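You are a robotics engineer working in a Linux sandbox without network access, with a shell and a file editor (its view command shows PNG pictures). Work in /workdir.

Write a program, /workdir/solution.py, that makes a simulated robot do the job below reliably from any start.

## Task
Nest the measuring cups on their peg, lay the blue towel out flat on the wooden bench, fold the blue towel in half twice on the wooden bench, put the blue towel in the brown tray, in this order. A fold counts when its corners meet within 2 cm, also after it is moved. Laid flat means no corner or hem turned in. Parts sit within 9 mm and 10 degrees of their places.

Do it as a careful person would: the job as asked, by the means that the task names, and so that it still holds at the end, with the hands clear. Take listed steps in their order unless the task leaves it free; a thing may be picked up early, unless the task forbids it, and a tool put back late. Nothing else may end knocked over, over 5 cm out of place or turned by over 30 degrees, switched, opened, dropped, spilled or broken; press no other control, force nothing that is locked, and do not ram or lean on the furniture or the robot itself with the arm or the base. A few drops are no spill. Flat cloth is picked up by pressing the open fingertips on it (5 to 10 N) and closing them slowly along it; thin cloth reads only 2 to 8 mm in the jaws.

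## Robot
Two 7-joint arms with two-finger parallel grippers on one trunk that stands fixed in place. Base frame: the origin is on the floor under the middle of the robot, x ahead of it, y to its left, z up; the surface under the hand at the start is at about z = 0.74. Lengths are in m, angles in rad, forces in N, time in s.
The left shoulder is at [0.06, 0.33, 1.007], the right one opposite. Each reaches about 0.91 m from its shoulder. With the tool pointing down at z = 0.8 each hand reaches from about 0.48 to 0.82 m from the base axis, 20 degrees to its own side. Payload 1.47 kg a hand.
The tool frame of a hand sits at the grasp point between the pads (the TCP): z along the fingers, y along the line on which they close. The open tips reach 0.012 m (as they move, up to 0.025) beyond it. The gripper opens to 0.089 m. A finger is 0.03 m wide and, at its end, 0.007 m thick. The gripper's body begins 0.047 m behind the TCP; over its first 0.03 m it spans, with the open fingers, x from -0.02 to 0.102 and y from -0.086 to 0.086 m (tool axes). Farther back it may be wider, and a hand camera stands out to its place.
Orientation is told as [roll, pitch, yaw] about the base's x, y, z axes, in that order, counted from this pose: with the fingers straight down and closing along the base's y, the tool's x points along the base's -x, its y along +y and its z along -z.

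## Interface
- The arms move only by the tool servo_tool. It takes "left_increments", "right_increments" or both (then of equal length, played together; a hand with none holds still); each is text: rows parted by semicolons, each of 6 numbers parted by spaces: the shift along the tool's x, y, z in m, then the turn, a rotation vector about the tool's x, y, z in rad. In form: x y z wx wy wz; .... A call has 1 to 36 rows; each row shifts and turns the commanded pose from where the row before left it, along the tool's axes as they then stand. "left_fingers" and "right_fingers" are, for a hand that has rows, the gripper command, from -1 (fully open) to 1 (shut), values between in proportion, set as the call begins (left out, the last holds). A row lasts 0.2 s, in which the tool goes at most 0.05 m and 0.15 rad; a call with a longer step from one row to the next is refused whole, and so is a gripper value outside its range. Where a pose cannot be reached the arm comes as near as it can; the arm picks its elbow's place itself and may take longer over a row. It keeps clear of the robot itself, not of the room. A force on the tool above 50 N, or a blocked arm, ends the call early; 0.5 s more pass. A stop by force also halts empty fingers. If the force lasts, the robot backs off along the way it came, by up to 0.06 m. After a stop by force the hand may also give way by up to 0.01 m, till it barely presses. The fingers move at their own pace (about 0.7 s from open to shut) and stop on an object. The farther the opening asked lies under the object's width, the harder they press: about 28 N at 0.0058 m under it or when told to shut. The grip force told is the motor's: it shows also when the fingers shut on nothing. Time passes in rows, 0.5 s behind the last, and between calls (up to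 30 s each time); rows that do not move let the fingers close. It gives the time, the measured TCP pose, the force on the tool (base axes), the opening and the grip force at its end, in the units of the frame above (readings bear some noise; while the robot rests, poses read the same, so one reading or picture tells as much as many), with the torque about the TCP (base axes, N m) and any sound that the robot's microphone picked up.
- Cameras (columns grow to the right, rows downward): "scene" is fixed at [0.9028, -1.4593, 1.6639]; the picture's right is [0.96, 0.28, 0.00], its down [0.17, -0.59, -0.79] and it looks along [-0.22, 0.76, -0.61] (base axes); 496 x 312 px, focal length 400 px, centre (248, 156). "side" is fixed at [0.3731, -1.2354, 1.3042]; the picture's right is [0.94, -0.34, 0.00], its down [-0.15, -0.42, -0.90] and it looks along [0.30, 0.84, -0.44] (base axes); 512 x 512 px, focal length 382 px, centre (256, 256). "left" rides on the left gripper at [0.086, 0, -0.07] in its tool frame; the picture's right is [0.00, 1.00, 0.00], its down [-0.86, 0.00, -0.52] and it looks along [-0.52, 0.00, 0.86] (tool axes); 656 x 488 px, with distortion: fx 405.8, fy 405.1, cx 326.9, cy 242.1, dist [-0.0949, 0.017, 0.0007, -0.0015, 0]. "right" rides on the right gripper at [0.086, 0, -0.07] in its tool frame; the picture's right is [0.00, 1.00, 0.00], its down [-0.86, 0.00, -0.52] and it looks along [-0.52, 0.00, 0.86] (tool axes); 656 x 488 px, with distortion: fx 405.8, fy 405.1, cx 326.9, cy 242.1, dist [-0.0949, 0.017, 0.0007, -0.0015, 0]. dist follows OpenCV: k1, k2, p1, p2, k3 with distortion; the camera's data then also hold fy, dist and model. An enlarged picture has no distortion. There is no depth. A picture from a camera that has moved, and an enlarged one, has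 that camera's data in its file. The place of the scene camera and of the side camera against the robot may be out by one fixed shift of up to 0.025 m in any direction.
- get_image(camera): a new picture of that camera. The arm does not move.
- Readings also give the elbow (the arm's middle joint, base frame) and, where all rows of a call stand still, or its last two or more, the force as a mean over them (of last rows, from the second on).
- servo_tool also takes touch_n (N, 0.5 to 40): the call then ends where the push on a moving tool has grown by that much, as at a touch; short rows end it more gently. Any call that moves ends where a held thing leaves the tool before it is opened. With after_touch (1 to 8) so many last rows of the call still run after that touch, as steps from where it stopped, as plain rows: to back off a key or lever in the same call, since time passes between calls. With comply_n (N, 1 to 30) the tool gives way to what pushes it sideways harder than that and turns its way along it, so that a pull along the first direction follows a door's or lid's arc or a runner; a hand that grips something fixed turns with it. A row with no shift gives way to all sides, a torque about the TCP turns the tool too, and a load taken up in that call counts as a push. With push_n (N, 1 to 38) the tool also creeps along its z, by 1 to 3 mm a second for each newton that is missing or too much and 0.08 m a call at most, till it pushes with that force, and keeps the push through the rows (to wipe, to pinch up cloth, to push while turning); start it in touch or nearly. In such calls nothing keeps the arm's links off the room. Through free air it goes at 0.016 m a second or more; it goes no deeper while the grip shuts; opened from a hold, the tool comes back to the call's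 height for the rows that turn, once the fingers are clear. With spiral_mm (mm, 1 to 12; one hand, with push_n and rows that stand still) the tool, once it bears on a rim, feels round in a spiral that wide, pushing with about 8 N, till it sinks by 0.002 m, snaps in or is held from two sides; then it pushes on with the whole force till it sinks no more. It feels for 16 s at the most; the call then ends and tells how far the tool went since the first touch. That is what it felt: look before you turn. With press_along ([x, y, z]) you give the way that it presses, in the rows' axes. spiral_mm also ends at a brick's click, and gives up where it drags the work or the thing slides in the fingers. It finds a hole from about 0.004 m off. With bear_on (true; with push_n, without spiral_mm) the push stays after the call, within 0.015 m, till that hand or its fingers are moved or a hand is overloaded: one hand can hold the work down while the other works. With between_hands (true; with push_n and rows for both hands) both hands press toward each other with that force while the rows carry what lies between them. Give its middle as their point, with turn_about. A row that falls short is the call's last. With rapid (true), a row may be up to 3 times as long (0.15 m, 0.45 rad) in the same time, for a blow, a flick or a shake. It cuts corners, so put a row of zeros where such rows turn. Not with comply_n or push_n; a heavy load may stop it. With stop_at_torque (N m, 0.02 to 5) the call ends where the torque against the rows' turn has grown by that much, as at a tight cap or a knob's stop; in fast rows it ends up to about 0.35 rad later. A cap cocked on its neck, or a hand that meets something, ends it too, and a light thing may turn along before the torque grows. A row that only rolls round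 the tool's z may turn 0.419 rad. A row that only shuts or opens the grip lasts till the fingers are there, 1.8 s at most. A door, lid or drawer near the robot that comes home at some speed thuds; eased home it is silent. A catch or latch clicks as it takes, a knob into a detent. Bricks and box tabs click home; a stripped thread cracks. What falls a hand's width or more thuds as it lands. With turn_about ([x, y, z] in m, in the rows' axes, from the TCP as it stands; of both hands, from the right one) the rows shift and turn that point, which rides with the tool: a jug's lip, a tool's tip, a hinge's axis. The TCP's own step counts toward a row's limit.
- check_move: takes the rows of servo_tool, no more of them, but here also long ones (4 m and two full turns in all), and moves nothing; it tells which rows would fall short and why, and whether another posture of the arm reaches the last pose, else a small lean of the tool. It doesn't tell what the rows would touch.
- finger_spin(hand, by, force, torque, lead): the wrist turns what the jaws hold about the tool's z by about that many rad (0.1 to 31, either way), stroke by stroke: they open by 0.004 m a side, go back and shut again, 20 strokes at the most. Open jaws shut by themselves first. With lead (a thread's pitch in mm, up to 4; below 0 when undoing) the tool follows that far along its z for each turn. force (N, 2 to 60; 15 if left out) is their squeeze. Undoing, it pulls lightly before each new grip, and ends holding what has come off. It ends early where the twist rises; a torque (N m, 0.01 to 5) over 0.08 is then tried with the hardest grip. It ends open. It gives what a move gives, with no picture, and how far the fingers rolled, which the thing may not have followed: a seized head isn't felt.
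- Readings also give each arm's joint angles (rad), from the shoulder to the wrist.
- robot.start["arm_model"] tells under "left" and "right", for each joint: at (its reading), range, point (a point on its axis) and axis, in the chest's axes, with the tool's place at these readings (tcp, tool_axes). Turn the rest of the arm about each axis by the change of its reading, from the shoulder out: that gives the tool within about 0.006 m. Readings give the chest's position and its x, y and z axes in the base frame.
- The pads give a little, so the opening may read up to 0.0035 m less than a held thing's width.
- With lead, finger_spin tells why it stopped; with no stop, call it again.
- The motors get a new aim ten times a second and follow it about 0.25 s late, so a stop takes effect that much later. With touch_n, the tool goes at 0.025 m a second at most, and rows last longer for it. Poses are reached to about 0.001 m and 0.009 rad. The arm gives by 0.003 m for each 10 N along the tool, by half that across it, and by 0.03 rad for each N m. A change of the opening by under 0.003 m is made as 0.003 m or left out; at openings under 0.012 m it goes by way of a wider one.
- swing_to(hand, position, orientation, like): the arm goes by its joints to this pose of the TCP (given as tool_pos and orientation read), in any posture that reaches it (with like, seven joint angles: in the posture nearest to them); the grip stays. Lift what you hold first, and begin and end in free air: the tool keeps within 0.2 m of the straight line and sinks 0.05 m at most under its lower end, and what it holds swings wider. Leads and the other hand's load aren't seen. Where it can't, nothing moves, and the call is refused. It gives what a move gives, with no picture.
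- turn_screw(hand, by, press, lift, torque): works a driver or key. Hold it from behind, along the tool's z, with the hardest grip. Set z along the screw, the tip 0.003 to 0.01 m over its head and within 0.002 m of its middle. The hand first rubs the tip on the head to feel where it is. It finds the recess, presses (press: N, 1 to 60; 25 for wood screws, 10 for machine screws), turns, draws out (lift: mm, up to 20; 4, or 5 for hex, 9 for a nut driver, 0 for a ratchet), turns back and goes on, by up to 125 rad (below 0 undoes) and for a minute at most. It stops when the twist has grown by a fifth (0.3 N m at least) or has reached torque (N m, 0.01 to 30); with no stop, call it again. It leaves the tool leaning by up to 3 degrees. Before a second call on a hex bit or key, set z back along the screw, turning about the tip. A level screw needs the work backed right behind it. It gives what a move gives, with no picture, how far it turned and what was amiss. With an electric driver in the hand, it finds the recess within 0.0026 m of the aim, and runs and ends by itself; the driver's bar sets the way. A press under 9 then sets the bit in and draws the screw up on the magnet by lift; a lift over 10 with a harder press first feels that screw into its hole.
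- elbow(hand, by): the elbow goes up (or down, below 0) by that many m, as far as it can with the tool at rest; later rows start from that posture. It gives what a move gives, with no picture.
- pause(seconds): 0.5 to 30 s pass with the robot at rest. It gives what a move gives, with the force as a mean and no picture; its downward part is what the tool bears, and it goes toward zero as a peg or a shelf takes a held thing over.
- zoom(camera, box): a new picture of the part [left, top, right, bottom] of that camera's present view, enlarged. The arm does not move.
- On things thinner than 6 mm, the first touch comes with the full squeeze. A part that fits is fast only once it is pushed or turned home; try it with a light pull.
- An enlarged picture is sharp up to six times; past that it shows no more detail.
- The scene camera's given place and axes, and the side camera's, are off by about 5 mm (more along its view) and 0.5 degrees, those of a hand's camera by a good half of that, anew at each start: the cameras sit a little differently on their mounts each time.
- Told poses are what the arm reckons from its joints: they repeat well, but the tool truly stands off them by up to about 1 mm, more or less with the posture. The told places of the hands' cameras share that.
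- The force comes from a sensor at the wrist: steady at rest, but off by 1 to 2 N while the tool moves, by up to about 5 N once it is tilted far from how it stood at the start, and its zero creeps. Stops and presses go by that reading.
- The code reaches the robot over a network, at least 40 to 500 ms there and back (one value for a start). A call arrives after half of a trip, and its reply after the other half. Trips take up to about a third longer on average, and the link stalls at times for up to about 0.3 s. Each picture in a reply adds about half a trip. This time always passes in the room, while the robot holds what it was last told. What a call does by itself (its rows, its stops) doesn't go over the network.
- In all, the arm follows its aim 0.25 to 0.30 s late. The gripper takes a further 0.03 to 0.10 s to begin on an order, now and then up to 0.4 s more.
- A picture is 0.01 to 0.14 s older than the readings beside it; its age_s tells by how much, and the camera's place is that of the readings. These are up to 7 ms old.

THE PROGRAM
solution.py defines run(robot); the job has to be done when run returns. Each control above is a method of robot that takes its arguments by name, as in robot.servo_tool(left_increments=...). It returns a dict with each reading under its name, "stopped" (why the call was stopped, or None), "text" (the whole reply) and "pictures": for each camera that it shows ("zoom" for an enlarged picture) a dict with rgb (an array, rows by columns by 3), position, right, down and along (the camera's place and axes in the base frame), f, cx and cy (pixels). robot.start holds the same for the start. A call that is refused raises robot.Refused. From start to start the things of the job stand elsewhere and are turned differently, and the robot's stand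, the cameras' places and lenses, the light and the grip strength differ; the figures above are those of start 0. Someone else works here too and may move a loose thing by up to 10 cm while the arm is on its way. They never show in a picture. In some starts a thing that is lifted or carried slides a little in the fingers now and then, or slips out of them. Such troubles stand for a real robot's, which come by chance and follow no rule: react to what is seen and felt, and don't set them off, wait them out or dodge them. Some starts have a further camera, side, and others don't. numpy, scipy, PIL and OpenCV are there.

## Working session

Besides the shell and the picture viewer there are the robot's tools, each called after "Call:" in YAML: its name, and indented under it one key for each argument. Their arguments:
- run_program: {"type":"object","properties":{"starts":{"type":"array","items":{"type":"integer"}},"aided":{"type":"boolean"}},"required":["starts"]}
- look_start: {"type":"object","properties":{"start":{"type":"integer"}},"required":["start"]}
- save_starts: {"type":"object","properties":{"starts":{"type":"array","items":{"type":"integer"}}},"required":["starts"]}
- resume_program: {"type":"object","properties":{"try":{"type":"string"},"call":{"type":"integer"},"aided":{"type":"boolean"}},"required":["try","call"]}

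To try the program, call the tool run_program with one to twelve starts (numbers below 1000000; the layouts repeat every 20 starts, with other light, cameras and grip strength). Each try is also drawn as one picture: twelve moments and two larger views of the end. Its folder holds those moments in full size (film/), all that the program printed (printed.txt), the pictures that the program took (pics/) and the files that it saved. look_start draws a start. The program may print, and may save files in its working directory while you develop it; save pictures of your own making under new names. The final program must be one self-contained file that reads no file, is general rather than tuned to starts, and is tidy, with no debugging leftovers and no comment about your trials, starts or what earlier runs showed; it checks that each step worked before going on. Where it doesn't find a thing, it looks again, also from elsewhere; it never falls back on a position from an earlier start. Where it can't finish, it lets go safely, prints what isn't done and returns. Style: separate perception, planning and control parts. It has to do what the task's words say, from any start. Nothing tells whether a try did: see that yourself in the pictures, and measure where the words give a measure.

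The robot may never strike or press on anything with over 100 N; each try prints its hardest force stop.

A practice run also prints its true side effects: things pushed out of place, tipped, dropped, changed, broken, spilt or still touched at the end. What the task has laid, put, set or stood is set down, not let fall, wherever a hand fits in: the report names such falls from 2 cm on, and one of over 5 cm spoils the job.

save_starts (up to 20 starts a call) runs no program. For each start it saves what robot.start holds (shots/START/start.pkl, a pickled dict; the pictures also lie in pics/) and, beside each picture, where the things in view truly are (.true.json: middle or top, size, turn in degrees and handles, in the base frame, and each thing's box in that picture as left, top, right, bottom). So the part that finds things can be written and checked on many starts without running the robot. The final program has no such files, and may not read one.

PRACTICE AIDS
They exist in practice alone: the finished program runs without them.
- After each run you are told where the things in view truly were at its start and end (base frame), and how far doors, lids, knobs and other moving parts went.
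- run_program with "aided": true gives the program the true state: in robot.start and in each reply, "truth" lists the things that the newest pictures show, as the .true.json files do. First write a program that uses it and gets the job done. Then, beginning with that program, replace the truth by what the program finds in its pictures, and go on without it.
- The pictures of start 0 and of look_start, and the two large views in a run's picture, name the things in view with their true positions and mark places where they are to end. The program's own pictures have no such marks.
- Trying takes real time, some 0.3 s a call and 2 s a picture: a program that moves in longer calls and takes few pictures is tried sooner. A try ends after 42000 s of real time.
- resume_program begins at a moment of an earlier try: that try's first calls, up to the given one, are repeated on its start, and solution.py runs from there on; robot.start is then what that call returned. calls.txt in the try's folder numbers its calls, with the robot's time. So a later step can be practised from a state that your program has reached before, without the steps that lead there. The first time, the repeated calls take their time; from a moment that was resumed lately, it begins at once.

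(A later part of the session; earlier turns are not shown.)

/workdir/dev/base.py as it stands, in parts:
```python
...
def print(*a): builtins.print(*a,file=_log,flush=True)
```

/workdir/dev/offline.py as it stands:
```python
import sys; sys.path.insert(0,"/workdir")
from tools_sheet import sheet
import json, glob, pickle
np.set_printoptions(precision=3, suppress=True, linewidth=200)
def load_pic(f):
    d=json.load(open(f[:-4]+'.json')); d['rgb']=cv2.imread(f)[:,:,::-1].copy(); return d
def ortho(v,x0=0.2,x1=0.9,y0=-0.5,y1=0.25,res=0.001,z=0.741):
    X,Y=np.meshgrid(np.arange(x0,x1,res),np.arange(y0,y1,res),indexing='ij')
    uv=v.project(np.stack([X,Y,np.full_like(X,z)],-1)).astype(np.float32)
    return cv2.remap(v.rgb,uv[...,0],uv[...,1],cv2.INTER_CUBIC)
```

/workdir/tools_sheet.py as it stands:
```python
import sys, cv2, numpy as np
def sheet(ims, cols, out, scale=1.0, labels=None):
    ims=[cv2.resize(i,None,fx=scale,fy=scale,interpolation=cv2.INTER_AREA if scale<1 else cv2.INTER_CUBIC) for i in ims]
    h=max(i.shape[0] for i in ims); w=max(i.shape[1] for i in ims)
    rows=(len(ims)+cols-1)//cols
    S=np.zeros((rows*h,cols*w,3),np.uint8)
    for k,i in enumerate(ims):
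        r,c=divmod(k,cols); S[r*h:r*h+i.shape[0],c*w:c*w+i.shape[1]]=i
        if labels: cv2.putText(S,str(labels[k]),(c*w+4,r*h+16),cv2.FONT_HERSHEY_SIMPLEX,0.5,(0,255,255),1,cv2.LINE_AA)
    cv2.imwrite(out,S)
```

View /workdir/runs/018_start4/film.png

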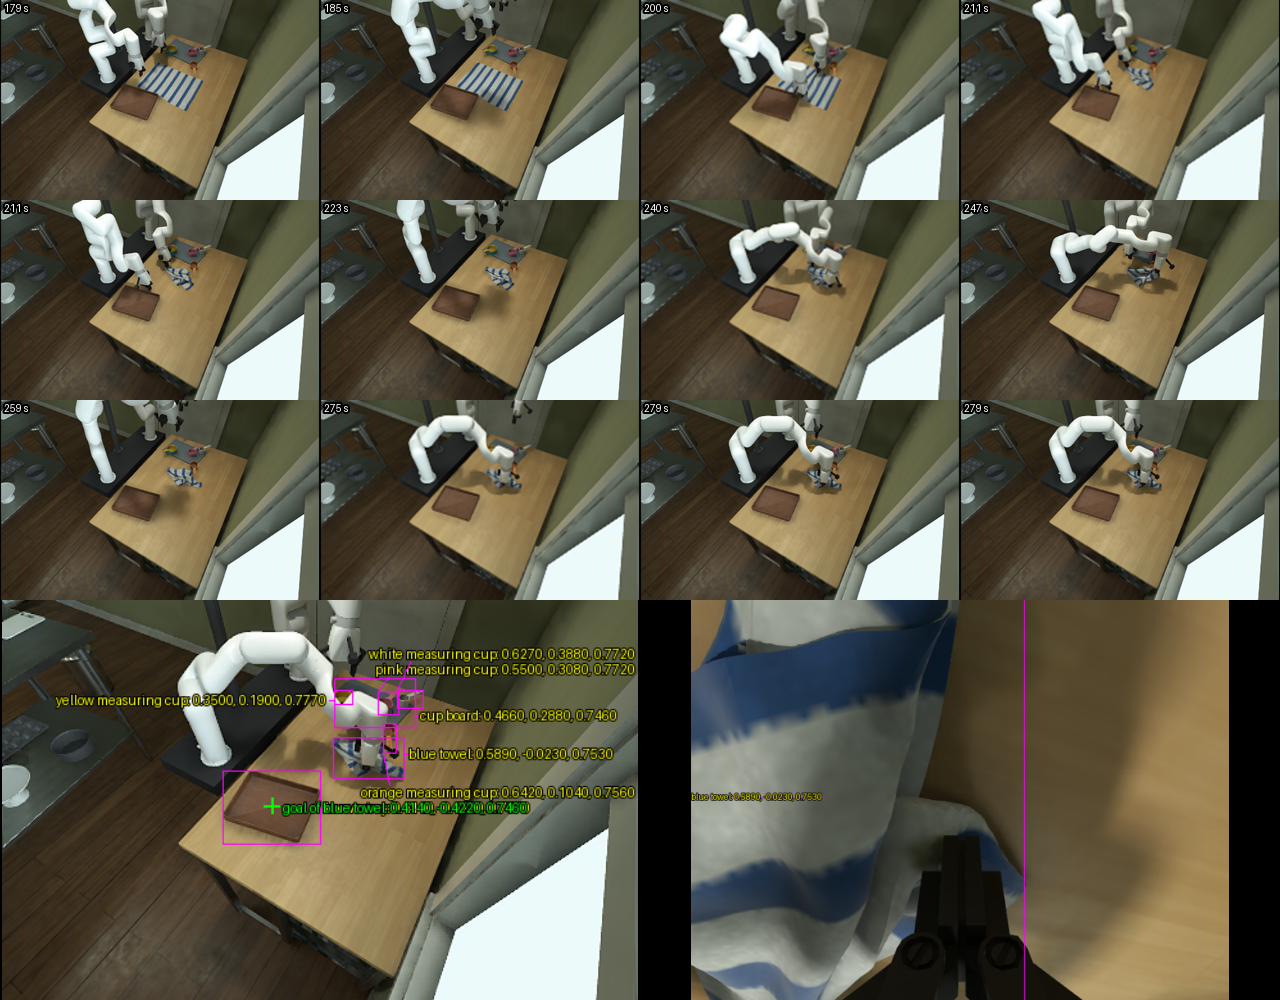

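Call:
resume_program:
  try: "016_start5"
  call: 211
  aided: true

```text
start 5: the program ran to its end; ended at 507 s after 57 calls; force stops 0; side effects: none; picture: runs/019_start5/film.png
truly, at the start (base frame, m): teal measuring cup middle [0.367, 0.225, 0.784], turned -28.0 degrees; yellow measuring cup middle [0.42, 0.469, 0.772], turned 180.0 degrees; pink measuring cup middle [0.514, 0.297, 0.772], turned 175.0 degrees; orange measuring cup middle [0.704, 0.246, 0.757], turned 71.0 degrees; white measuring cup middle [0.582, 0.455, 0.772], turned 111.0 degrees; blue towel middle [0.445, -0.039, 0.761], its own corners [[0.532, -0.132, 0.741], [0.459, 0.016, 0.741], [0.516, 0.082, 0.755], [0.341, -0.14, 0.741]], 29% lying open; wooden bench top [0.615, -0.06, 0.74], turned -90.0 degrees; linen tray top [0.395, -0.432, 0.746], turned -91.0 degrees; cup board middle [0.468, 0.34, 0.746], turned -95.0 degrees
truly, at the end (base frame, m): teal measuring cup middle [0.366, 0.227, 0.784], turned -29.0 degrees; yellow measuring cup middle [0.364, 0.223, 0.777], turned -30.0 degrees; pink measuring cup middle [0.363, 0.219, 0.782], turned -29.0 degrees; orange measuring cup middle [0.36, 0.218, 0.787], turned -27.0 degrees; white measuring cup middle [0.359, 0.216, 0.792], turned -28.0 degrees; blue towel middle [0.404, -0.358, 0.764], its own corners [[0.409, -0.173, 0.748], [0.472, -0.343, 0.747], [0.408, -0.363, 0.751], [0.442, -0.202, 0.744]], 30% lying open; wooden bench top [0.615, -0.06, 0.74], turned -90.0 degrees; linen tray top [0.395, -0.432, 0.746], turned -91.0 degrees; brown tray middle [0.395, -0.432, 0.757], turned -91.0 degrees; cup board middle [0.468, 0.34, 0.746], turned -95.0 degrees
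```

Call:
resume_program:
  try: "016_start6"
  call: 187
  aided: true

```text
start 6: the program ran to its end; ended at 518 s after 58 calls; force stops 0; side effects: none; picture: runs/020_start6/film.png
truly, at the start (base frame, m): teal measuring cup middle [0.335, 0.226, 0.784], turned -100.0 degrees; yellow measuring cup middle [0.357, 0.465, 0.764], turned 147.0 degrees; pink measuring cup middle [0.498, 0.286, 0.772], turned -178.0 degrees; orange measuring cup middle [0.682, 0.187, 0.757], turned 66.0 degrees; white measuring cup middle [0.595, 0.387, 0.772], turned -168.0 degrees; blue towel middle [0.435, -0.12, 0.762], its own corners [[0.552, -0.184, 0.741], [0.424, -0.073, 0.741], [0.46, -0.072, 0.774], [0.405, -0.251, 0.742]], 26% lying open; wooden bench top [0.615, -0.06, 0.74], turned -90.0 degrees; linen tray top [0.428, -0.435, 0.746], turned -88.0 degrees; cup board middle [0.447, 0.323, 0.746], turned -88.0 degrees
truly, at the end (base frame, m): teal measuring cup middle [0.335, 0.226, 0.784], turned -100.0 degrees; yellow measuring cup middle [0.331, 0.226, 0.777], turned -101.0 degrees; pink measuring cup middle [0.327, 0.228, 0.782], turned -101.0 degrees; orange measuring cup middle [0.324, 0.228, 0.787], turned -100.0 degrees; white measuring cup middle [0.322, 0.228, 0.792], turned -100.0 degrees; blue towel middle [0.5, -0.327, 0.761], its own corners [[0.446, -0.438, 0.747], [0.602, -0.28, 0.757], [0.479, -0.263, 0.742], [0.502, -0.433, 0.749]], 33% lying open; wooden bench top [0.615, -0.06, 0.74], turned -90.0 degrees; linen tray top [0.428, -0.444, 0.746], turned -88.0 degrees; cup board middle [0.447, 0.323, 0.746], turned -88.0 degrees; brown tray middle [0.428, -0.444, 0.757], turned -88.0 degrees
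```

```bash
cd /workdir && for r in 019_start5 020_start6; do echo == $r; grep -E "PINCH|TOWEL|ERR|frame" runs/$r/log.txt | cut -c1-220; ls runs/$r/pics/*.png | xargs -n1 basename | tr '\n' ' '; echo; done; cat maps.py; python3 maps.py 019 3 1.0; cp tmp/a.png tmp/b.png; python3 maps.py 020 3 1.0; python3 -c "
import cv2,numpy as np
a=cv2.imread('tmp/a.png');b=cv2.imread('tmp/b.png');print(a.shape,b.shape);cv2.imwrite('tmp/a.png',np.vstack([b,a]))"
```

```text
== 019_start5
  PINCH True {'left': 0.0023, 'right': 0.0023}
   TOWEL open 0.1 top 1.019 [[0.675, 0.083, 0.794], [0.696, 0.083, 0.798], [0.694, -0.252, 0.799], [0.681, -0.242, 0.792]] {}
   TOWEL open 0.51 top 0.774 [[0.627, 0.086, 0.748], [0.634, 0.083, 0.747], [0.625, -0.25, 0.756], [0.633, -0.242, 0.742]] {}
   TOWEL open 0.53 top 0.758 [[0.627, 0.086, 0.748], [0.634, 0.083, 0.747], [0.625, -0.249, 0.757], [0.633, -0.242, 0.742]] {}
ERR fold1 pairs [-7.  3.  1.] [  8.   7. -15.] max4 335 top 0.758
frame [ 0.523 -0.081] 0.0 [0.236 0.344]
  PINCH True {'left': 0.0041, 'right': 0.0041}
   TOWEL open 0.07 top 0.974 [[0.605, -0.062, 0.78], [0.625, -0.072, 0.812], [0.633, -0.094, 0.81], [0.63, -0.081, 0.81]] {}
   TOWEL open 0.2 top 0.838 [[0.608, -0.005, 0.747], [0.628, -0.014, 0.741], [0.636, -0.041, 0.741], [0.63, -0.036, 0.742]] {}
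   TOWEL open 0.29 top 0.762 [[0.606, -0.005, 0.748], [0.623, -0.012, 0.741], [0.636, -0.041, 0.741], [0.63, -0.036, 0.741]] {}
ERR fold2 pairs [-17.   7.   7.] [-6.  5.  0.] max4 47 top 0.762
frame [ 0.522 -0.098] 0.010308910366479886 [0.238 0.188]
  PINCH {'right': 0.002}
   TOWEL open 0.14 top 0.985 [[0.608, -0.025, 0.749], [0.583, -0.116, 0.804], [0.532, -0.142, 0.804], [0.613, -0.073, 0.745]] {}
   TOWEL open 0.31 top 0.794 [[0.409, -0.173, 0.748], [0.475, -0.347, 0.747], [0.409, -0.364, 0.754], [0.442, -0.202, 0.744]] {}
   TOWEL open 0.3 top 0.792 [[0.409, -0.173, 0.748], [0.472, -0.343, 0.747], [0.408, -0.363, 0.751], [0.442, -0.202, 0.744]] {}
ERR tray pairs [-63. 170.   1.] [ 34. 161.  -7.] max4 190 top 0.792
250_scene.png 259_side.png 261_scene.png 267_right.png 268_scene.png 278_side.png 279_right.png 282_scene.png 291_right.png 292_scene.png 299_scene.png 301_scene.png 305_right.png 307_right.png 308_scene.png 
== 020_start6
  PINCH True {'left': 0.0003, 'right': 0.0027}
   TOWEL open 0.23 top 1.018 [[0.68, -0.294, 0.812], [0.691, -0.253, 0.797], [0.515, -0.239, 0.744], [0.696, -0.058, 0.741]] {}
   TOWEL open 0.28 top 0.789 [[0.598, -0.329, 0.746], [0.602, -0.276, 0.755], [0.478, -0.25, 0.741], [0.662, -0.061, 0.741]] {}
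   TOWEL open 0.29 top 0.788 [[0.598, -0.329, 0.746], [0.603, -0.276, 0.754], [0.478, -0.25, 0.741], [0.662, -0.061, 0.741]] {}
ERR fold1 pairs [ -5. -53.  -8.] [184. 189.   0.] max4 276 top 0.788
frame [ 0.571 -0.167] -0.4724969087583952 [0.245 0.268]
  PINCH True {'left': 0.0, 'right': 0.0032}
   TOWEL open 0.18 top 0.957 [[0.695, -0.163, 0.802], [0.609, -0.269, 0.755], [0.482, -0.248, 0.741], [0.677, -0.152, 0.801]] {}
   TOWEL open 0.24 top 0.8 [[0.746, -0.24, 0.741], [0.603, -0.265, 0.759], [0.483, -0.245, 0.742], [0.724, -0.257, 0.742]] {}
   TOWEL open 0.24 top 0.804 [[0.745, -0.24, 0.741], [0.603, -0.265, 0.76], [0.483, -0.245, 0.742], [0.724, -0.256, 0.742]] {}
ERR fold2 pairs [142.  25. -19.] [241. -11.   0.] max4 262 top 0.804
frame [ 0.601 -0.216] 0.6086894355874206 [0.232 0.229]
  PINCH {'right': 0.002}
   TOWEL open 0.17 top 0.979 [[0.695, -0.204, 0.823], [0.607, -0.27, 0.761], [0.483, -0.245, 0.742], [0.705, -0.196, 0.871]] {}
   TOWEL open 0.31 top 0.794 [[0.446, -0.43, 0.747], [0.602, -0.279, 0.757], [0.479, -0.26, 0.742], [0.499, -0.421, 0.748]] {}
   TOWEL open 0.33 top 0.793 [[0.446, -0.438, 0.747], [0.602, -0.28, 0.757], [0.479, -0.263, 0.742], [0.502, -0.433, 0.749]] {}
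ERR tray pairs [-156. -158.  -10.] [  23. -170.    7.] max4 222 top 0.793
225_scene.png 234_side.png 236_scene.png 242_right.png 243_scene.png 257_side.png 258_right.png 260_scene.png 267_right.png 268_scene.png 275_scene.png 277_scene.png 281_right.png 283_right.png 284_scene.png 
import sys,glob,re
from tools_sheet import *
# usage: maps.py run cols scale [filter] [starts]
run,cols,scale=sys.argv[1:4]; flt=sys.argv[4] if sys.argv[4:] else ''; ims=[];lab=[]
for d in sorted(glob.glob(f'runs/{run}_*'),key=lambda d:int(re.search(r'start(\d+)',d).group(1))):
    s=re.search(r'start(\d+)',d).group(1)
    if sys.argv[5:] and s not in sys.argv[5:]: continue
    act=''
    for line in open(d+'/log.txt'):
        if line.startswith('ACTION'): act=' '.join(line.split()[1:3])
        if line.startswith('LOOK'):
            n=int(line.split()[1]); key=act+' | '+line
            if re.search(flt,key): ims.append(cv2.imread(f'{d}/map_{n:02d}.png')); lab.append(f'{s}/{n} {act}')
import os
if os.path.exists('tmp/a.png'): os.remove('tmp/a.png')
print(len(ims)); sheet(ims[:36],int(cols),'tmp/a.png',float(scale),lab)
3
3
(320, 900, 3) (320, 900, 3)
```

```bash
cd /workdir && python3 -c "
import cv2,numpy as np
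from tools_sheet import *
d='runs/019_start5/'
ims=[cv2.imread(d+'map_01.png'),cv2.imread(d+'map_02.png')]
a=np.hstack([cv2.resize(i,(600,600*i.shape[0]//i.shape[1])) for i in ims])
b=np.hstack([cv2.resize(cv2.imread(d+'pics/'+n)[100:400,100:400],(400,400)) for n in ('259_side.png','278_side.png')]+[cv2.resize(cv2.imread(d+'pics/279_right.png'),(400,400))])
cv2.imwrite('tmp/a.png',np.vstack([a,b]))"; cat dev/towelviz.py dev/dbg.py dev/zoommap.py
```

```text
def draw_map(m, corners=(), low=(0.2,-0.5), high=(0.86,0.22), sc=1.0, views=None, extra=()):
    g=Grid(0.002/sc,low,high)
    if views:
        v=views[0]; px=v.project(np.dstack([g.xy,np.full(g.xy.shape[:2],CLOTH_Z)])); im=sample(v.rgb,px)[...,::-1].astype(np.uint8).copy(); im[~v.shows(px)]//=3
    else:
        c=m.colours_at(g.xy); im=np.clip(c@np.array([[200,80,30],[230,230,230],[60,120,150.]]),0,255).astype(np.uint8)
    P=lambda p:tuple(np.round(g.cells(p)).astype(int))
    if m.found:
        for p in m.outline[::3]: cv2.circle(im,P(p),0,(0,200,0))
    for c in corners:
        col=(0,255,0) if c.score>CLEAN else (0,200,255) if c.score>0.3 else (0,0,255)
        cv2.line(im,P(c.place),P(c.at(0.05,0)),col); cv2.line(im,P(c.place),P(c.at(0,0.025)),col)
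        if c.score>0.3: cv2.putText(im,'%s%.2f'%(c.hem[0],c.score),P(c.at(-0.015,-0.02)),0,0.4,(0,0,0),1,cv2.LINE_AA)
    for p in extra: cv2.circle(im,P(p),3,(255,0,255),1)
    return im

# ---- development only ----
import time, os, pickle, builtins
np.set_printoptions(precision=3, suppress=True, linewidth=250)
_log = open('log.txt', 'a')
def log(*a): builtins.print(*a, file=_log, flush=True)
def start_no():
    import re
    m = re.search(r'start(\d+)', os.getcwd()); return int(m.group(1)) if m else 0
class Spy:
    def __init__(s, robot):
        s._r = robot; s.start = robot.start; s.Refused = robot.Refused; s.n = 0; s.truth = robot.start.get('truth'); s.t = 0
    def __getattr__(s, name):
        f = getattr(s._r, name)
        def call(**kw):
            t = time.time(); s.n += 1
            try: r = f(**kw)
            except s.Refused as e:
                log('#%d %s REFUSED %s' % (s.n, name, str(e)[:200])); raise
            if r.get('truth'): s.truth = r['truth']
            if 'time' in r:
                s.t = r['time']
                hs = [h for h in HANDS if h + '_increments' in kw or kw.get('hand') == h] or HANDS
                opts = {k: v for k, v in kw.items() if 'incr' not in k and k not in ('position', 'orientation', 'like', 'hand')}
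                rows = [kw[k].count(';') + 1 for k in kw if 'incr' in k]
                log('#%d t=%.1f w=%.0f %s%s %s' % (s.n, r['time'], time.time() - t, name[:5], rows[:1], ' '.join('%s=%s' % (k[:8], round(v, 2) if isinstance(v, float) else v) for k, v in opts.items())),
                    ' | '.join('%s %s %s F%s op%.4f/%.0f q%s' % (h[0], np.array(r[h + '_tool_pos']), np.round(r[h + '_orientation'], 2), np.array(r[h + '_contact_force']), r[h + '_opening'], r[h + '_gripper_force'], np.round(r[h + '_joint angles'], 1)) for h in hs),
                    (r['stopped'] or '')[:110], r.get('sound', ''))
            else: log('#%d %s %s' % (s.n, name, kw.get('camera', '')))
            return r
        return call
    def thing(s, key):
        for t in s.truth or []:
            if key in t['name']: return t
    def towel(s, cam='scene'):
        s.get_image(camera=cam); t = s.thing('towel')
        if t: log('   TOWEL open', t.get('lies_open'), 'top', t.get('top_z'), t.get('own_corners'), {k: v for k, v in t.items() if k not in ('name', 'centre', 'corners', 'top_z', 'own_corners', 'lies_open', 'box')})
        return t
def report(r, cup):
    t = r.thing(cup.name + ' measuring') if r.truth else None
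    out = 'share %.2f at %s tilt %.1f yaw %.1f' % (cup.share, cup.pose.place * 1000, np.degrees(cup.tilt), np.degrees(heading(cup.pose.axes[:, 0])))
    if t:
        mid = cup.pose.apply([(HANDLE_END - CUP_RADIUS[cup.name]) / 2, 0, (-CUP_HEIGHT + PEG_HEIGHT * (cup.name == 'teal')) / 2])
        out += ' | err %s yaw %.1f truetilt %s' % (np.round((mid - t['centre']) * 1000, 1), np.degrees(wrap(heading(cup.pose.axes[:, 0]) - np.radians(t['yaw'] - 90))), t.get('tilt'))
    return out
# usage: zoommap.py cols half scale run_start:look[:x:y] ...   (enlarged plan views, no marks but the true corners)
import sys,os,re,ast,glob
os.chdir('/workdir/tmp'); exec(open('/workdir/solution.py').read()); exec(open('/workdir/dev/offline.py').read()); os.chdir('/workdir')
sys.path.insert(0,'/workdir'); from tools_sheet import sheet
def look_file(d,n):
    lines=open(f'runs/{d}/log.txt').read().split('\n'); k=0
    for l in lines:
        if 'get_image' in l: k+=1
        if l.startswith(f'LOOK {n} '): K=np.array(ast.literal_eval(l[l.rindex('[['):])); break
    return sorted(f for f in glob.glob(f'runs/{d}/pics/*.png') if not os.path.basename(f).startswith('000'))[k-1],K
if __name__=='__main__':
    cols,half,px=int(sys.argv[1]),float(sys.argv[2]),int(sys.argv[3]); ims=[];lab=[]
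    for a in sys.argv[4:]:
        d,n,*c=a.split(':'); f,K=look_file(d.replace('s','_start'),int(n)); p=load_pic(f); cam=Camera(p,told_pose(p))
        c=np.array(c,float) if len(c)==2 else K[[int(k) for k in c[0]],:2].mean(0) if c else K[:,:2].mean(0)
        g=Grid(2*half/px,c-half,c+half); im=sample(p['rgb'],cam.project(np.dstack([g.xy,np.full(g.xy.shape[:2],CLOTH_Z)])))[:px,:px,::-1].copy()
        for k,q in enumerate(K): cv2.circle(im,tuple(np.round(g.cells(q)).astype(int)),4,(255,0,255),1); cv2.putText(im,'%d:%d'%(k,round((q[2]-.741)*1000)),tuple(np.round(g.cells(q)).astype(int)+[6,-4]),0,0.4,(0,0,255),1)
        ims.append(im); lab.append(a)
    sheet(ims,cols,'tmp/a.png',1.0,lab)
```

View /workdir/tmp/a.png

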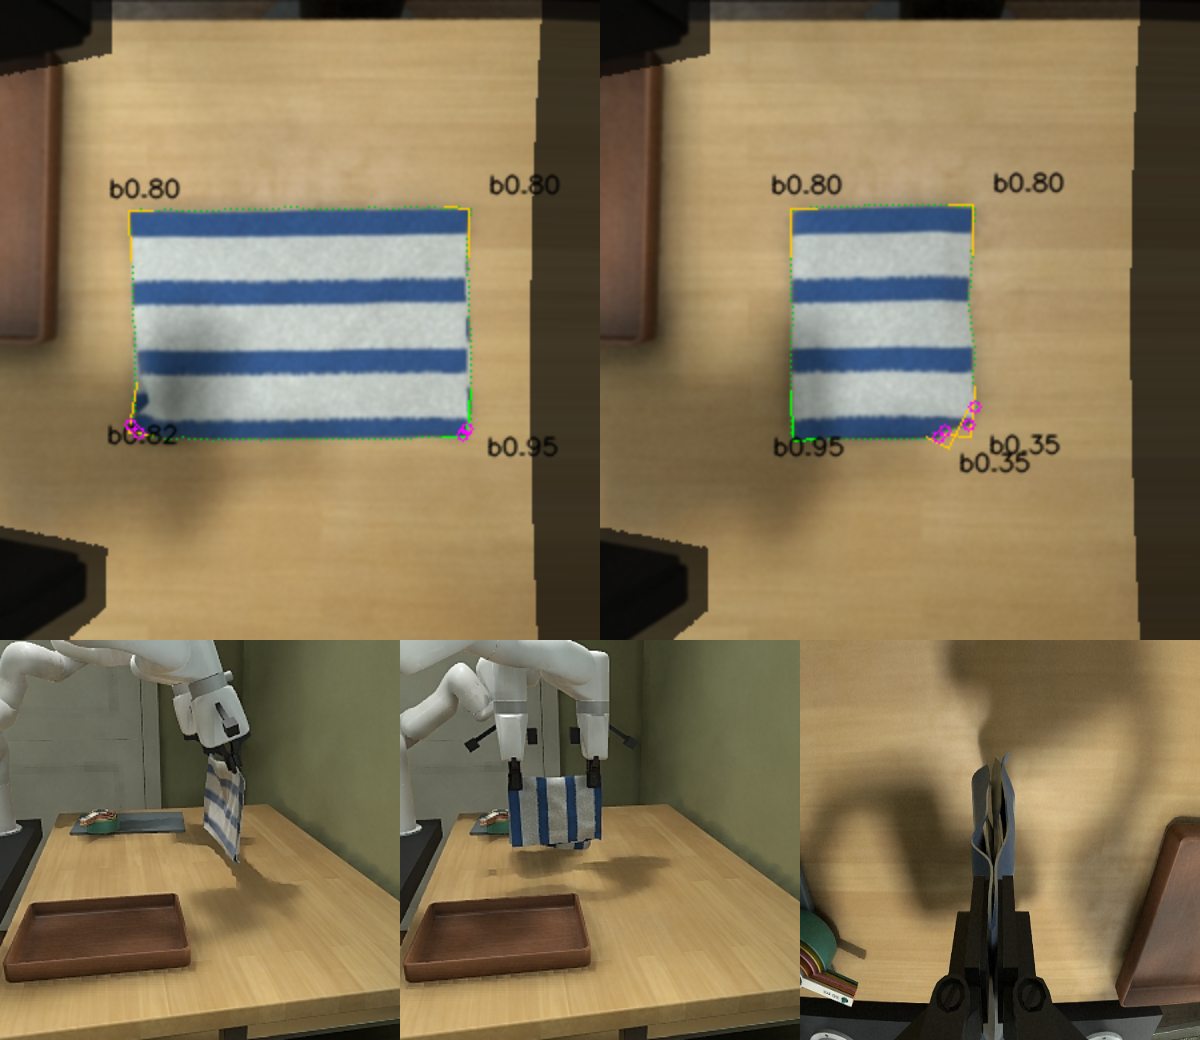

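```bash
cd /workdir && grep -E "^#" runs/019_start5/log.txt | sed -E 's/ q\[[^]]*\]//g' | cut -c1-210 | sed -n 1,48p; awk '/^#/{for(i=1;i<=NF;i++) if($i ~ /^w=/){s+=substr($i,3)}} END{print s}' runs/019_start5/log.txt; stat -c '%y %n' runs/019_start5/log.txt runs/019_start5/solution.py runs/020_start6/log.txt runs/020_start6/solution.py runs/019_start5/pics/250_scene.png
```

```text
#1 get_image scene
#2 t=408.1 w=4 servo[24] left_fin=-0.35 right_fi=-0.35 l [0.523 0.059 0.87 ] [ 0.    0.01 -1.57] F[0.1 0.1 0.1] op0.0600/0 | r [ 0.522 -0.225  0.871] [-0.   -0.    1.57] F[-0.2  0.3  0.1] op0.0597/0  
#3 t=409.7 w=2 servo[5]  l [0.523 0.06  0.769] [ 0.    0.   -1.58] F[0.  0.3 0. ] op0.0600/0 | r [ 0.522 -0.225  0.77 ] [ 0.   -0.    1.57] F[-0.3  0.7  0.5] op0.0597/0  
#4 t=411.2 w=4 servo[4] push_n=6 left_fin=-0.35 right_fi=-0.35 l [0.523 0.06  0.763] [ 0.    0.   -1.57] F[-1.4  1.   5.1] op0.0603/1 | r [ 0.522 -0.225  0.763] [-0.    0.    1.57] F[-0.9  0.2  6.2] op0.0600/1 
#5 t=417.4 w=29 servo[4] push_n=6 left_fin=1.0 right_fi=1.0 l [0.525 0.059 0.766] [ 0.01  0.   -1.58] F[0.4 0.1 5.9] op0.0055/4 | r [ 0.524 -0.225  0.766] [-0.    0.    1.57] F[0.3 0.5 5.6] op0.0052/2  
#6 t=418.7 w=7 servo[1]  l [0.523 0.059 0.782] [-0.    0.   -1.58] F[-0.3  0.6 -0.3] op0.0023/24 | r [ 0.522 -0.225  0.783] [0.   0.   1.57] F[-0.3  0.6  0.4] op0.0023/23  
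#7 t=422.4 w=20 servo[14]  l [0.68  0.06  1.024] [ 0.35 -0.   -1.56] F[-0.3 -0.3 -0.5] op0.0023/23 | r [ 0.68  -0.225  1.025] [-0.35 -0.    1.57] F[-0.3  0.5  0.3] op0.0023/23  
#8 t=424.0 w=9 pause[] seconds=1 l [0.68  0.06  1.024] [ 0.35  0.   -1.56] F[-0.4 -0.3 -0.5] op0.0023/23 | r [ 0.68  -0.224  1.025] [-0.35 -0.    1.57] F[-0.4  0.5  0.3] op0.0023/23  
#9 get_image side
#10 t=428.9 w=31 servo[20]  l [0.42  0.058 0.779] [ 0.35 -0.   -1.57] F[-0.1 -0.3 -0.1] op0.0023/23 | r [ 0.42  -0.225  0.778] [-0.35 -0.    1.58] F[-0.1  0.2  0.7] op0.0023/23  
#11 get_image scene
#12 t=430.2 w=6 servo[1] left_fin=0.1 right_fi=0.1 l [0.42  0.058 0.779] [ 0.35 -0.   -1.57] F[-0.3  0.  -0.5] op0.0403/0 | r [ 0.42  -0.225  0.779] [-0.35 -0.    1.58] F[-0.5  0.4  0.7] op0.0397/0  
#13 t=431.4 w=2 servo[3]  l [0.38  0.059 0.789] [ 0.35 -0.   -1.57] F[-0.2 -0.6 -0.4] op0.0403/0 | r [ 0.381 -0.225  0.789] [-0.35 -0.    1.58] F[-0.4  0.5  0.2] op0.0397/0  
#14 t=432.4 w=1 servo[1] left_fin=-0.13 right_fi=-0.13 l [0.38  0.059 0.789] [ 0.35 -0.   -1.57] F[ 0.  -0.2 -0.3] op0.0505/0 | r [ 0.38  -0.225  0.788] [-0.35 -0.    1.58] F[-0.4  0.5  0.5] op0.0505/0  
#15 t=433.8 w=1 servo[3]  l [0.378 0.059 0.9  ] [ 0.35 -0.   -1.57] F[ 0.  -0.1 -0.3] op0.0505/0 | r [ 0.38  -0.224  0.899] [-0.35 -0.    1.58] F[-0.4  0.7  0.6] op0.0505/0  
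#16 t=439.4 w=5 servo[24] right_fi=-1.0 left_fin=-1.0 l [0.361 0.4   1.081] [-0.    0.    3.14] F[ 0.1  0.4 -0.5] op0.0884/0 | r [ 0.51  -0.132  1.223] [ 0.    0.37 -1.58] F[-0.1  0.4  0.6] op0.0884/0  
#17 get_image right
#18 get_image scene
#19 t=440.9 w=1 servo[1]  r [ 0.51  -0.132  1.223] [ 0.    0.37 -1.58] F[-0.5  0.3  0.2] op0.0884/0  
#20 t=444.1 w=3 swing[]  r [ 0.51  -0.331  1.05 ] [ 0.    0.   -3.14] F[-0.3  0.7  0.5] op0.0884/0  
#21 t=449.8 w=6 servo[24] left_fin=-0.69 right_fi=-0.69 l [ 0.431 -0.081  0.867] [ 0. -0.  0.] F[0.  0.2 0.2] op0.0757/0 | r [ 0.618 -0.081  0.868] [ 0.    0.   -3.14] F[-0.6  0.6  0.5] op0.0757/0  
#22 t=451.4 w=3 servo[5]  l [ 0.429 -0.081  0.765] [ 0. -0. -0.] F[-0.1  0.4  0.1] op0.0757/0 | r [ 0.618 -0.08   0.766] [0.   0.   3.14] F[-0.1  0.7  0.6] op0.0757/0  
#23 t=453.6 w=12 servo[4] push_n=10 left_fin=-0.69 right_fi=-0.69 l [ 0.43  -0.083  0.759] [-0. -0. -0.] F[-0.6  1.3  9.9] op0.0751/4 | r [ 0.619 -0.08   0.759] [0.   0.   3.14] F[-2.4  0.   9.4] op0.0760/3  
#24 t=457.4 w=30 servo[4] push_n=10 left_fin=1.0 right_fi=1.0 l [ 0.431 -0.083  0.767] [-0.   -0.01  0.  ] F[ 1.2  0.5 10.2] op0.0041/23 | r [ 0.62  -0.081  0.767] [-0.    0.01  3.13] F[-1.4 -2.2 10.2] op0.0041
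#25 t=458.4 w=8 servo[1]  l [ 0.429 -0.081  0.78 ] [0. 0. 0.] F[-0.1  0.1 -0.2] op0.0041/23 | r [ 0.618 -0.08   0.781] [-0.    0.    3.13] F[-0.4  0.6  0.7] op0.0041/23  
#26 t=461.2 w=24 servo[10]  l [ 0.43  -0.08   0.968] [-0.  0.  0.] F[-0.4  0.4 -0.1] op0.0041/23 | r [ 0.616 -0.081  0.968] [ 0.   -0.01 -3.14] F[-0.4  0.9  0.2] op0.0041/23  
#27 t=462.8 w=11 pause[] seconds=1 l [ 0.43  -0.08   0.968] [-0.  0.  0.] F[-0.4  0.2 -0.6] op0.0041/23 | r [ 0.616 -0.081  0.968] [ 0.   -0.01 -3.14] F[-0.5  0.7  0.2] op0.0041/23  
#28 get_image side
#29 get_image right
#30 t=467.0 w=32 servo[21]  l [ 0.431 -0.117  0.832] [-0.  0.  0.] F[ 0.   0.3 -0.4] op0.0041/23 | r [ 0.617 -0.134  0.821] [-0.    0.   -3.14] F[-0.5  0.8  0.6] op0.0041/23  
#31 get_image scene
#32 t=468.3 w=8 servo[1] left_fin=0.1 right_fi=0.1 l [ 0.431 -0.117  0.833] [-0.  0.  0.] F[ 0.3  0.2 -0.2] op0.0400/0 | r [ 0.617 -0.134  0.821] [ 0.    0.   -3.14] F[-0.4  0.9  0.6] op0.0400/0  
#33 t=469.1 w=1 servo[3]  l [ 0.431 -0.117  0.833] [-0.  0.  0.] F[ 0.1  0.1 -0.4] op0.0400/0 | r [ 0.616 -0.145  0.824] [ 0.    0.   -3.13] F[-0.5  1.   0.3] op0.0400/0  
#34 t=470.1 w=1 servo[1] left_fin=-0.13 right_fi=-0.13 l [ 0.431 -0.117  0.833] [-0.  0.  0.] F[ 0.1  0.2 -0.2] op0.0499/0 | r [ 0.616 -0.146  0.824] [ 0.    0.   -3.13] F[-0.3  0.5  0.6] op0.0499/0  
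#35 t=471.1 w=1 servo[2]  l [ 0.433 -0.117  0.868] [-0.    0.    0.01] F[-0.1  0.3 -0.1] op0.0499/0 | r [ 0.617 -0.145  0.9  ] [ 0.    0.   -3.14] F[-0.6  0.7 -0.1] op0.0499/0  
#36 t=471.9 w=1 servo[1]  l [ 0.434 -0.115  0.891] [-0.    0.    0.01] F[-0.2  0.2  0. ] op0.0499/0  
#37 t=472.7 w=1 servo[2]  l [ 0.436 -0.114  0.912] [-0.01  0.    0.02] F[-0.5  0.   0.4] op0.0499/0  
#38 t=476.9 w=4 swing[]  l [0.51  0.33  1.049] [0.   0.   3.14] F[-0.3  0.3  0.1] op0.0499/0  
#39 t=480.0 w=3 servo[12] right_fi=-1.0 left_fin=-1.0 l [0.36  0.399 1.081] [0.   0.   3.14] F[ 0.2 -0.1 -0.1] op0.0887/0 | r [ 0.511 -0.133  1.223] [ 0.    0.37 -1.57] F[-0.4  0.4 -0.1] op0.0887/0  
#40 get_image right
#41 get_image scene
#42 t=483.5 w=3 servo[12] right_fi=-0.13 l [0.36  0.399 1.081] [-0.    0.   -3.14] F[-0.1  0.2  0.4] op0.0887/0 | r [ 0.522 -0.176  0.875] [ 0.    0.   -3.14] F[-0.4  0.9  0.5] op0.0499/0  
#43 t=485.1 w=3 servo[5]  r [ 0.522 -0.177  0.77 ] [ 0.    0.   -3.13] F[-0.3  0.7  0.2] op0.0499/0  
#44 t=486.5 w=8 servo[4] push_n=6 right_fi=-0.13 r [ 0.523 -0.176  0.766] [-0.    0.   -3.13] F[-2.3  0.8  6. ] op0.0505/1  
#45 t=488.3 w=12 servo[4] push_n=6 right_fi=1.0 r [ 0.524 -0.177  0.768] [-0.    0.   -3.14] F[ 0.1 -0.2  5.6] op0.0020/23  
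#46 t=489.1 w=5 servo[1]  r [ 0.522 -0.177  0.784] [-0.    0.   -3.13] F[-0.7  0.8  0.1] op0.0020/24  
#47 t=492.3 w=21 servo[13]  r [ 0.521 -0.091  0.997] [-0.    0.   -3.13] F[-0.7  0.8 -0.1] op0.0020/23  
#48 get_image scene
381
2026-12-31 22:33:09.340928371 +0000 runs/019_start5/log.txt
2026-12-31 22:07:31.708863516 +0000 runs/019_start5/solution.py
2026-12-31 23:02:09.965001788 +0000 runs/020_start6/log.txt
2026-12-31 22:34:13.196049744 +0000 runs/020_start6/solution.py
1970-01-01 00:00:00.000000000 +0000 runs/019_start5/pics/250_scene.png
```

```bash
cd /workdir && grep -E "^#(28|30|33) " runs/019_start5/log.txt | cut -c1-330; tail -22 runs/019_start5/calls.txt | head -3 | cut -c1-300; cat dev/offline.py dev/truth.py; python3 - <<'E'
import json,glob,pickle,numpy as np
for s in range(20):
    T={}
    for f in glob.glob(f'shots/{s}/pics/*.true.json'):
        d=json.load(open(f)); d=d if isinstance(d,list) else d.get('things',d)
        for t in d: T[t['name']]=t
    tr=T.get('linen tray') or T.get('brown tray'); b=T['cup board']
    print(s,{k:v for k,v in tr.items() if k in('centre','top','yaw')}, b.get('centre'), b.get('yaw'), T['wooden bench'].get('centre') or T['wooden bench'].get('top'), 'side' in pickle.load(open(f'shots/{s}/start.pkl','rb'))['pictures'])
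m=pickle.load(open('shots/0/start.pkl','rb'))['arm_model']['left']
for k in m: print(k,np.round(m[k],3).tolist())
E
```

```text
#28 get_image side
#30 t=467.0 w=32 servo[21]  l [ 0.431 -0.117  0.832] [-0.  0.  0.] F[ 0.   0.3 -0.4] op0.0041/23 q[ 3.1 -1.3 -1.6  1.6 -1.3  1.5 -1.6] | r [ 0.617 -0.134  0.821] [-0.    0.   -3.14] F[-0.5  0.8  0.6] op0.0041/23 q[ 0.2  0.6  0.1  1.7 -0.1  0.9  0.4]  
#33 t=469.1 w=1 servo[3]  l [ 0.431 -0.117  0.833] [-0.  0.  0.] F[ 0.1  0.1 -0.4] op0.0400/0 q[ 3.1 -1.3 -1.6  1.6 -1.3  1.5 -1.6] | r [ 0.616 -0.145  0.824] [ 0.    0.   -3.13] F[-0.5  1.   0.3] op0.0400/0 q[ 0.2  0.5  0.1  1.7 -0.1  0.9  0.4]  
247 471.9 s servo_tool
248 472.7 s servo_tool
249 476.9 s swing_to
import sys; sys.path.insert(0,"/workdir")
from tools_sheet import sheet
import json, glob, pickle
np.set_printoptions(precision=3, suppress=True, linewidth=200)
def load_pic(f):
    d=json.load(open(f[:-4]+'.json')); d['rgb']=cv2.imread(f)[:,:,::-1].copy(); return d
def ortho(v,x0=0.2,x1=0.9,y0=-0.5,y1=0.25,res=0.001,z=0.741):
    X,Y=np.meshgrid(np.arange(x0,x1,res),np.arange(y0,y1,res),indexing='ij')
    uv=v.project(np.stack([X,Y,np.full_like(X,z)],-1)).astype(np.float32)
    return cv2.remap(v.rgb,uv[...,0],uv[...,1],cv2.INTER_CUBIC)
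import json,glob,numpy as np
def truth(s):
    T={}
    for f in glob.glob(f'/workdir/shots/{s}/pics/*.true.json'):
        for x in json.load(open(f))['things']: T[x['name']]=x
    return T
0 {'top': [0.472, -0.551, 0.746], 'yaw': -80.0} [0.535, 0.232, 0.746] -91.0 [0.665, -0.16, 0.74] True
1 {'top': [0.459, -0.418, 0.746], 'yaw': -103.0} [0.476, 0.299, 0.746] -93.0 [0.665, -0.06, 0.74] True
2 {'top': [0.424, -0.418, 0.746], 'yaw': -94.0} [0.441, 0.244, 0.746] -90.0 [0.615, -0.11, 0.74] True
3 {'top': [0.472, -0.387, 0.746], 'yaw': -108.0} [0.485, 0.265, 0.746] -90.0 [0.665, -0.11, 0.74] True
4 {'top': [0.398, -0.419, 0.746], 'yaw': -80.0} [0.466, 0.288, 0.746] -97.0 [0.615, -0.11, 0.74] True
5 {'top': [0.395, -0.432, 0.746], 'yaw': -91.0} [0.468, 0.34, 0.746] -95.0 [0.615, -0.06, 0.74] True
6 {'top': [0.428, -0.435, 0.746], 'yaw': -88.0} [0.447, 0.323, 0.746] -88.0 [0.615, -0.06, 0.74] True
7 {'top': [0.434, -0.468, 0.746], 'yaw': -91.0} [0.443, 0.248, 0.746] -88.0 [0.615, -0.11, 0.74] True
8 {'top': [0.459, -0.446, 0.746], 'yaw': -95.0} [0.483, 0.301, 0.746] -91.0 [0.665, -0.06, 0.74] True
9 {'top': [0.407, -0.401, 0.746], 'yaw': -79.0} [0.452, 0.268, 0.746] -93.0 [0.615, -0.11, 0.74] True
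10 {'top': [0.425, -0.451, 0.746], 'yaw': -79.0} [0.439, 0.279, 0.746] -88.0 [0.615, -0.11, 0.74] True
11 {'top': [0.474, -0.368, 0.746], 'yaw': -69.0} [0.482, 0.288, 0.746] -95.0 [0.665, -0.06, 0.74] True
12 {'top': [0.419, -0.491, 0.746], 'yaw': -83.0} [0.45, 0.297, 0.746] -90.0 [0.615, -0.11, 0.74] True
13 {'top': [0.397, -0.45, 0.746], 'yaw': -85.0} [0.451, 0.258, 0.746] -83.0 [0.615, -0.11, 0.74] True
14 {'top': [0.425, -0.349, 0.746], 'yaw': -65.0} [0.468, 0.408, 0.746] -85.0 [0.615, 0.04, 0.74] True
15 {'top': [0.401, -0.383, 0.746], 'yaw': -79.0} [0.451, 0.362, 0.746] -77.0 [0.615, -0.01, 0.74] True
16 {'top': [0.414, -0.437, 0.746], 'yaw': -101.0} [0.478, 0.268, 0.746] -85.0 [0.615, -0.11, 0.74] True
17 {'top': [0.429, -0.434, 0.746], 'yaw': -106.0} [0.454, 0.292, 0.746] -88.0 [0.615, -0.11, 0.74] True
18 {'top': [0.434, -0.418, 0.746], 'yaw': -78.0} [0.435, 0.265, 0.746] -90.0 [0.615, -0.11, 0.74] True
19 {'top': [0.468, -0.441, 0.746], 'yaw': -108.0} [0.49, 0.297, 0.746] -86.0 [0.665, -0.06, 0.74] True
at [0.91, -0.558, -0.308, 2.126, -0.161, 1.552, -2.492]
range [[-3.054, 3.054], [-2.025, 2.059], [-3.054, 3.054], [-0.052, 3.159], [-3.054, 3.054], [-1.658, 3.107], [-3.054, 3.054]]
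point [[0.06, 0.33, 0.0], [0.06, 0.33, 0.0], [-0.035, 0.452, 0.249], [0.003, 0.429, 0.275], [0.285, 0.231, 0.345], [0.285, 0.231, 0.345], [0.346, 0.185, 0.248]]
axis [[0.0, 0.0, -1.0], [0.789, 0.614, 0.0], [0.325, -0.418, -0.848], [0.594, 0.788, -0.16], [-0.797, 0.604, 0.019], [0.604, 0.797, -0.0], [-0.0, 0.0, 1.0]]Traceback (most recent call last):
  File "<stdin>", line 10, in <module>
    return _wrapfunc(a, 'round', decimals=decimals, out=out)
    return _wrapit(obj, method, *args, **kwds)
    result = getattr(arr, method)(*args, **kwds)
numpy._core._exceptions._UFuncOutputCastingError: Cannot cast ufunc 'multiply' output from dtype('float64') to dtype('bool') with casting rule 'same_kind'
```

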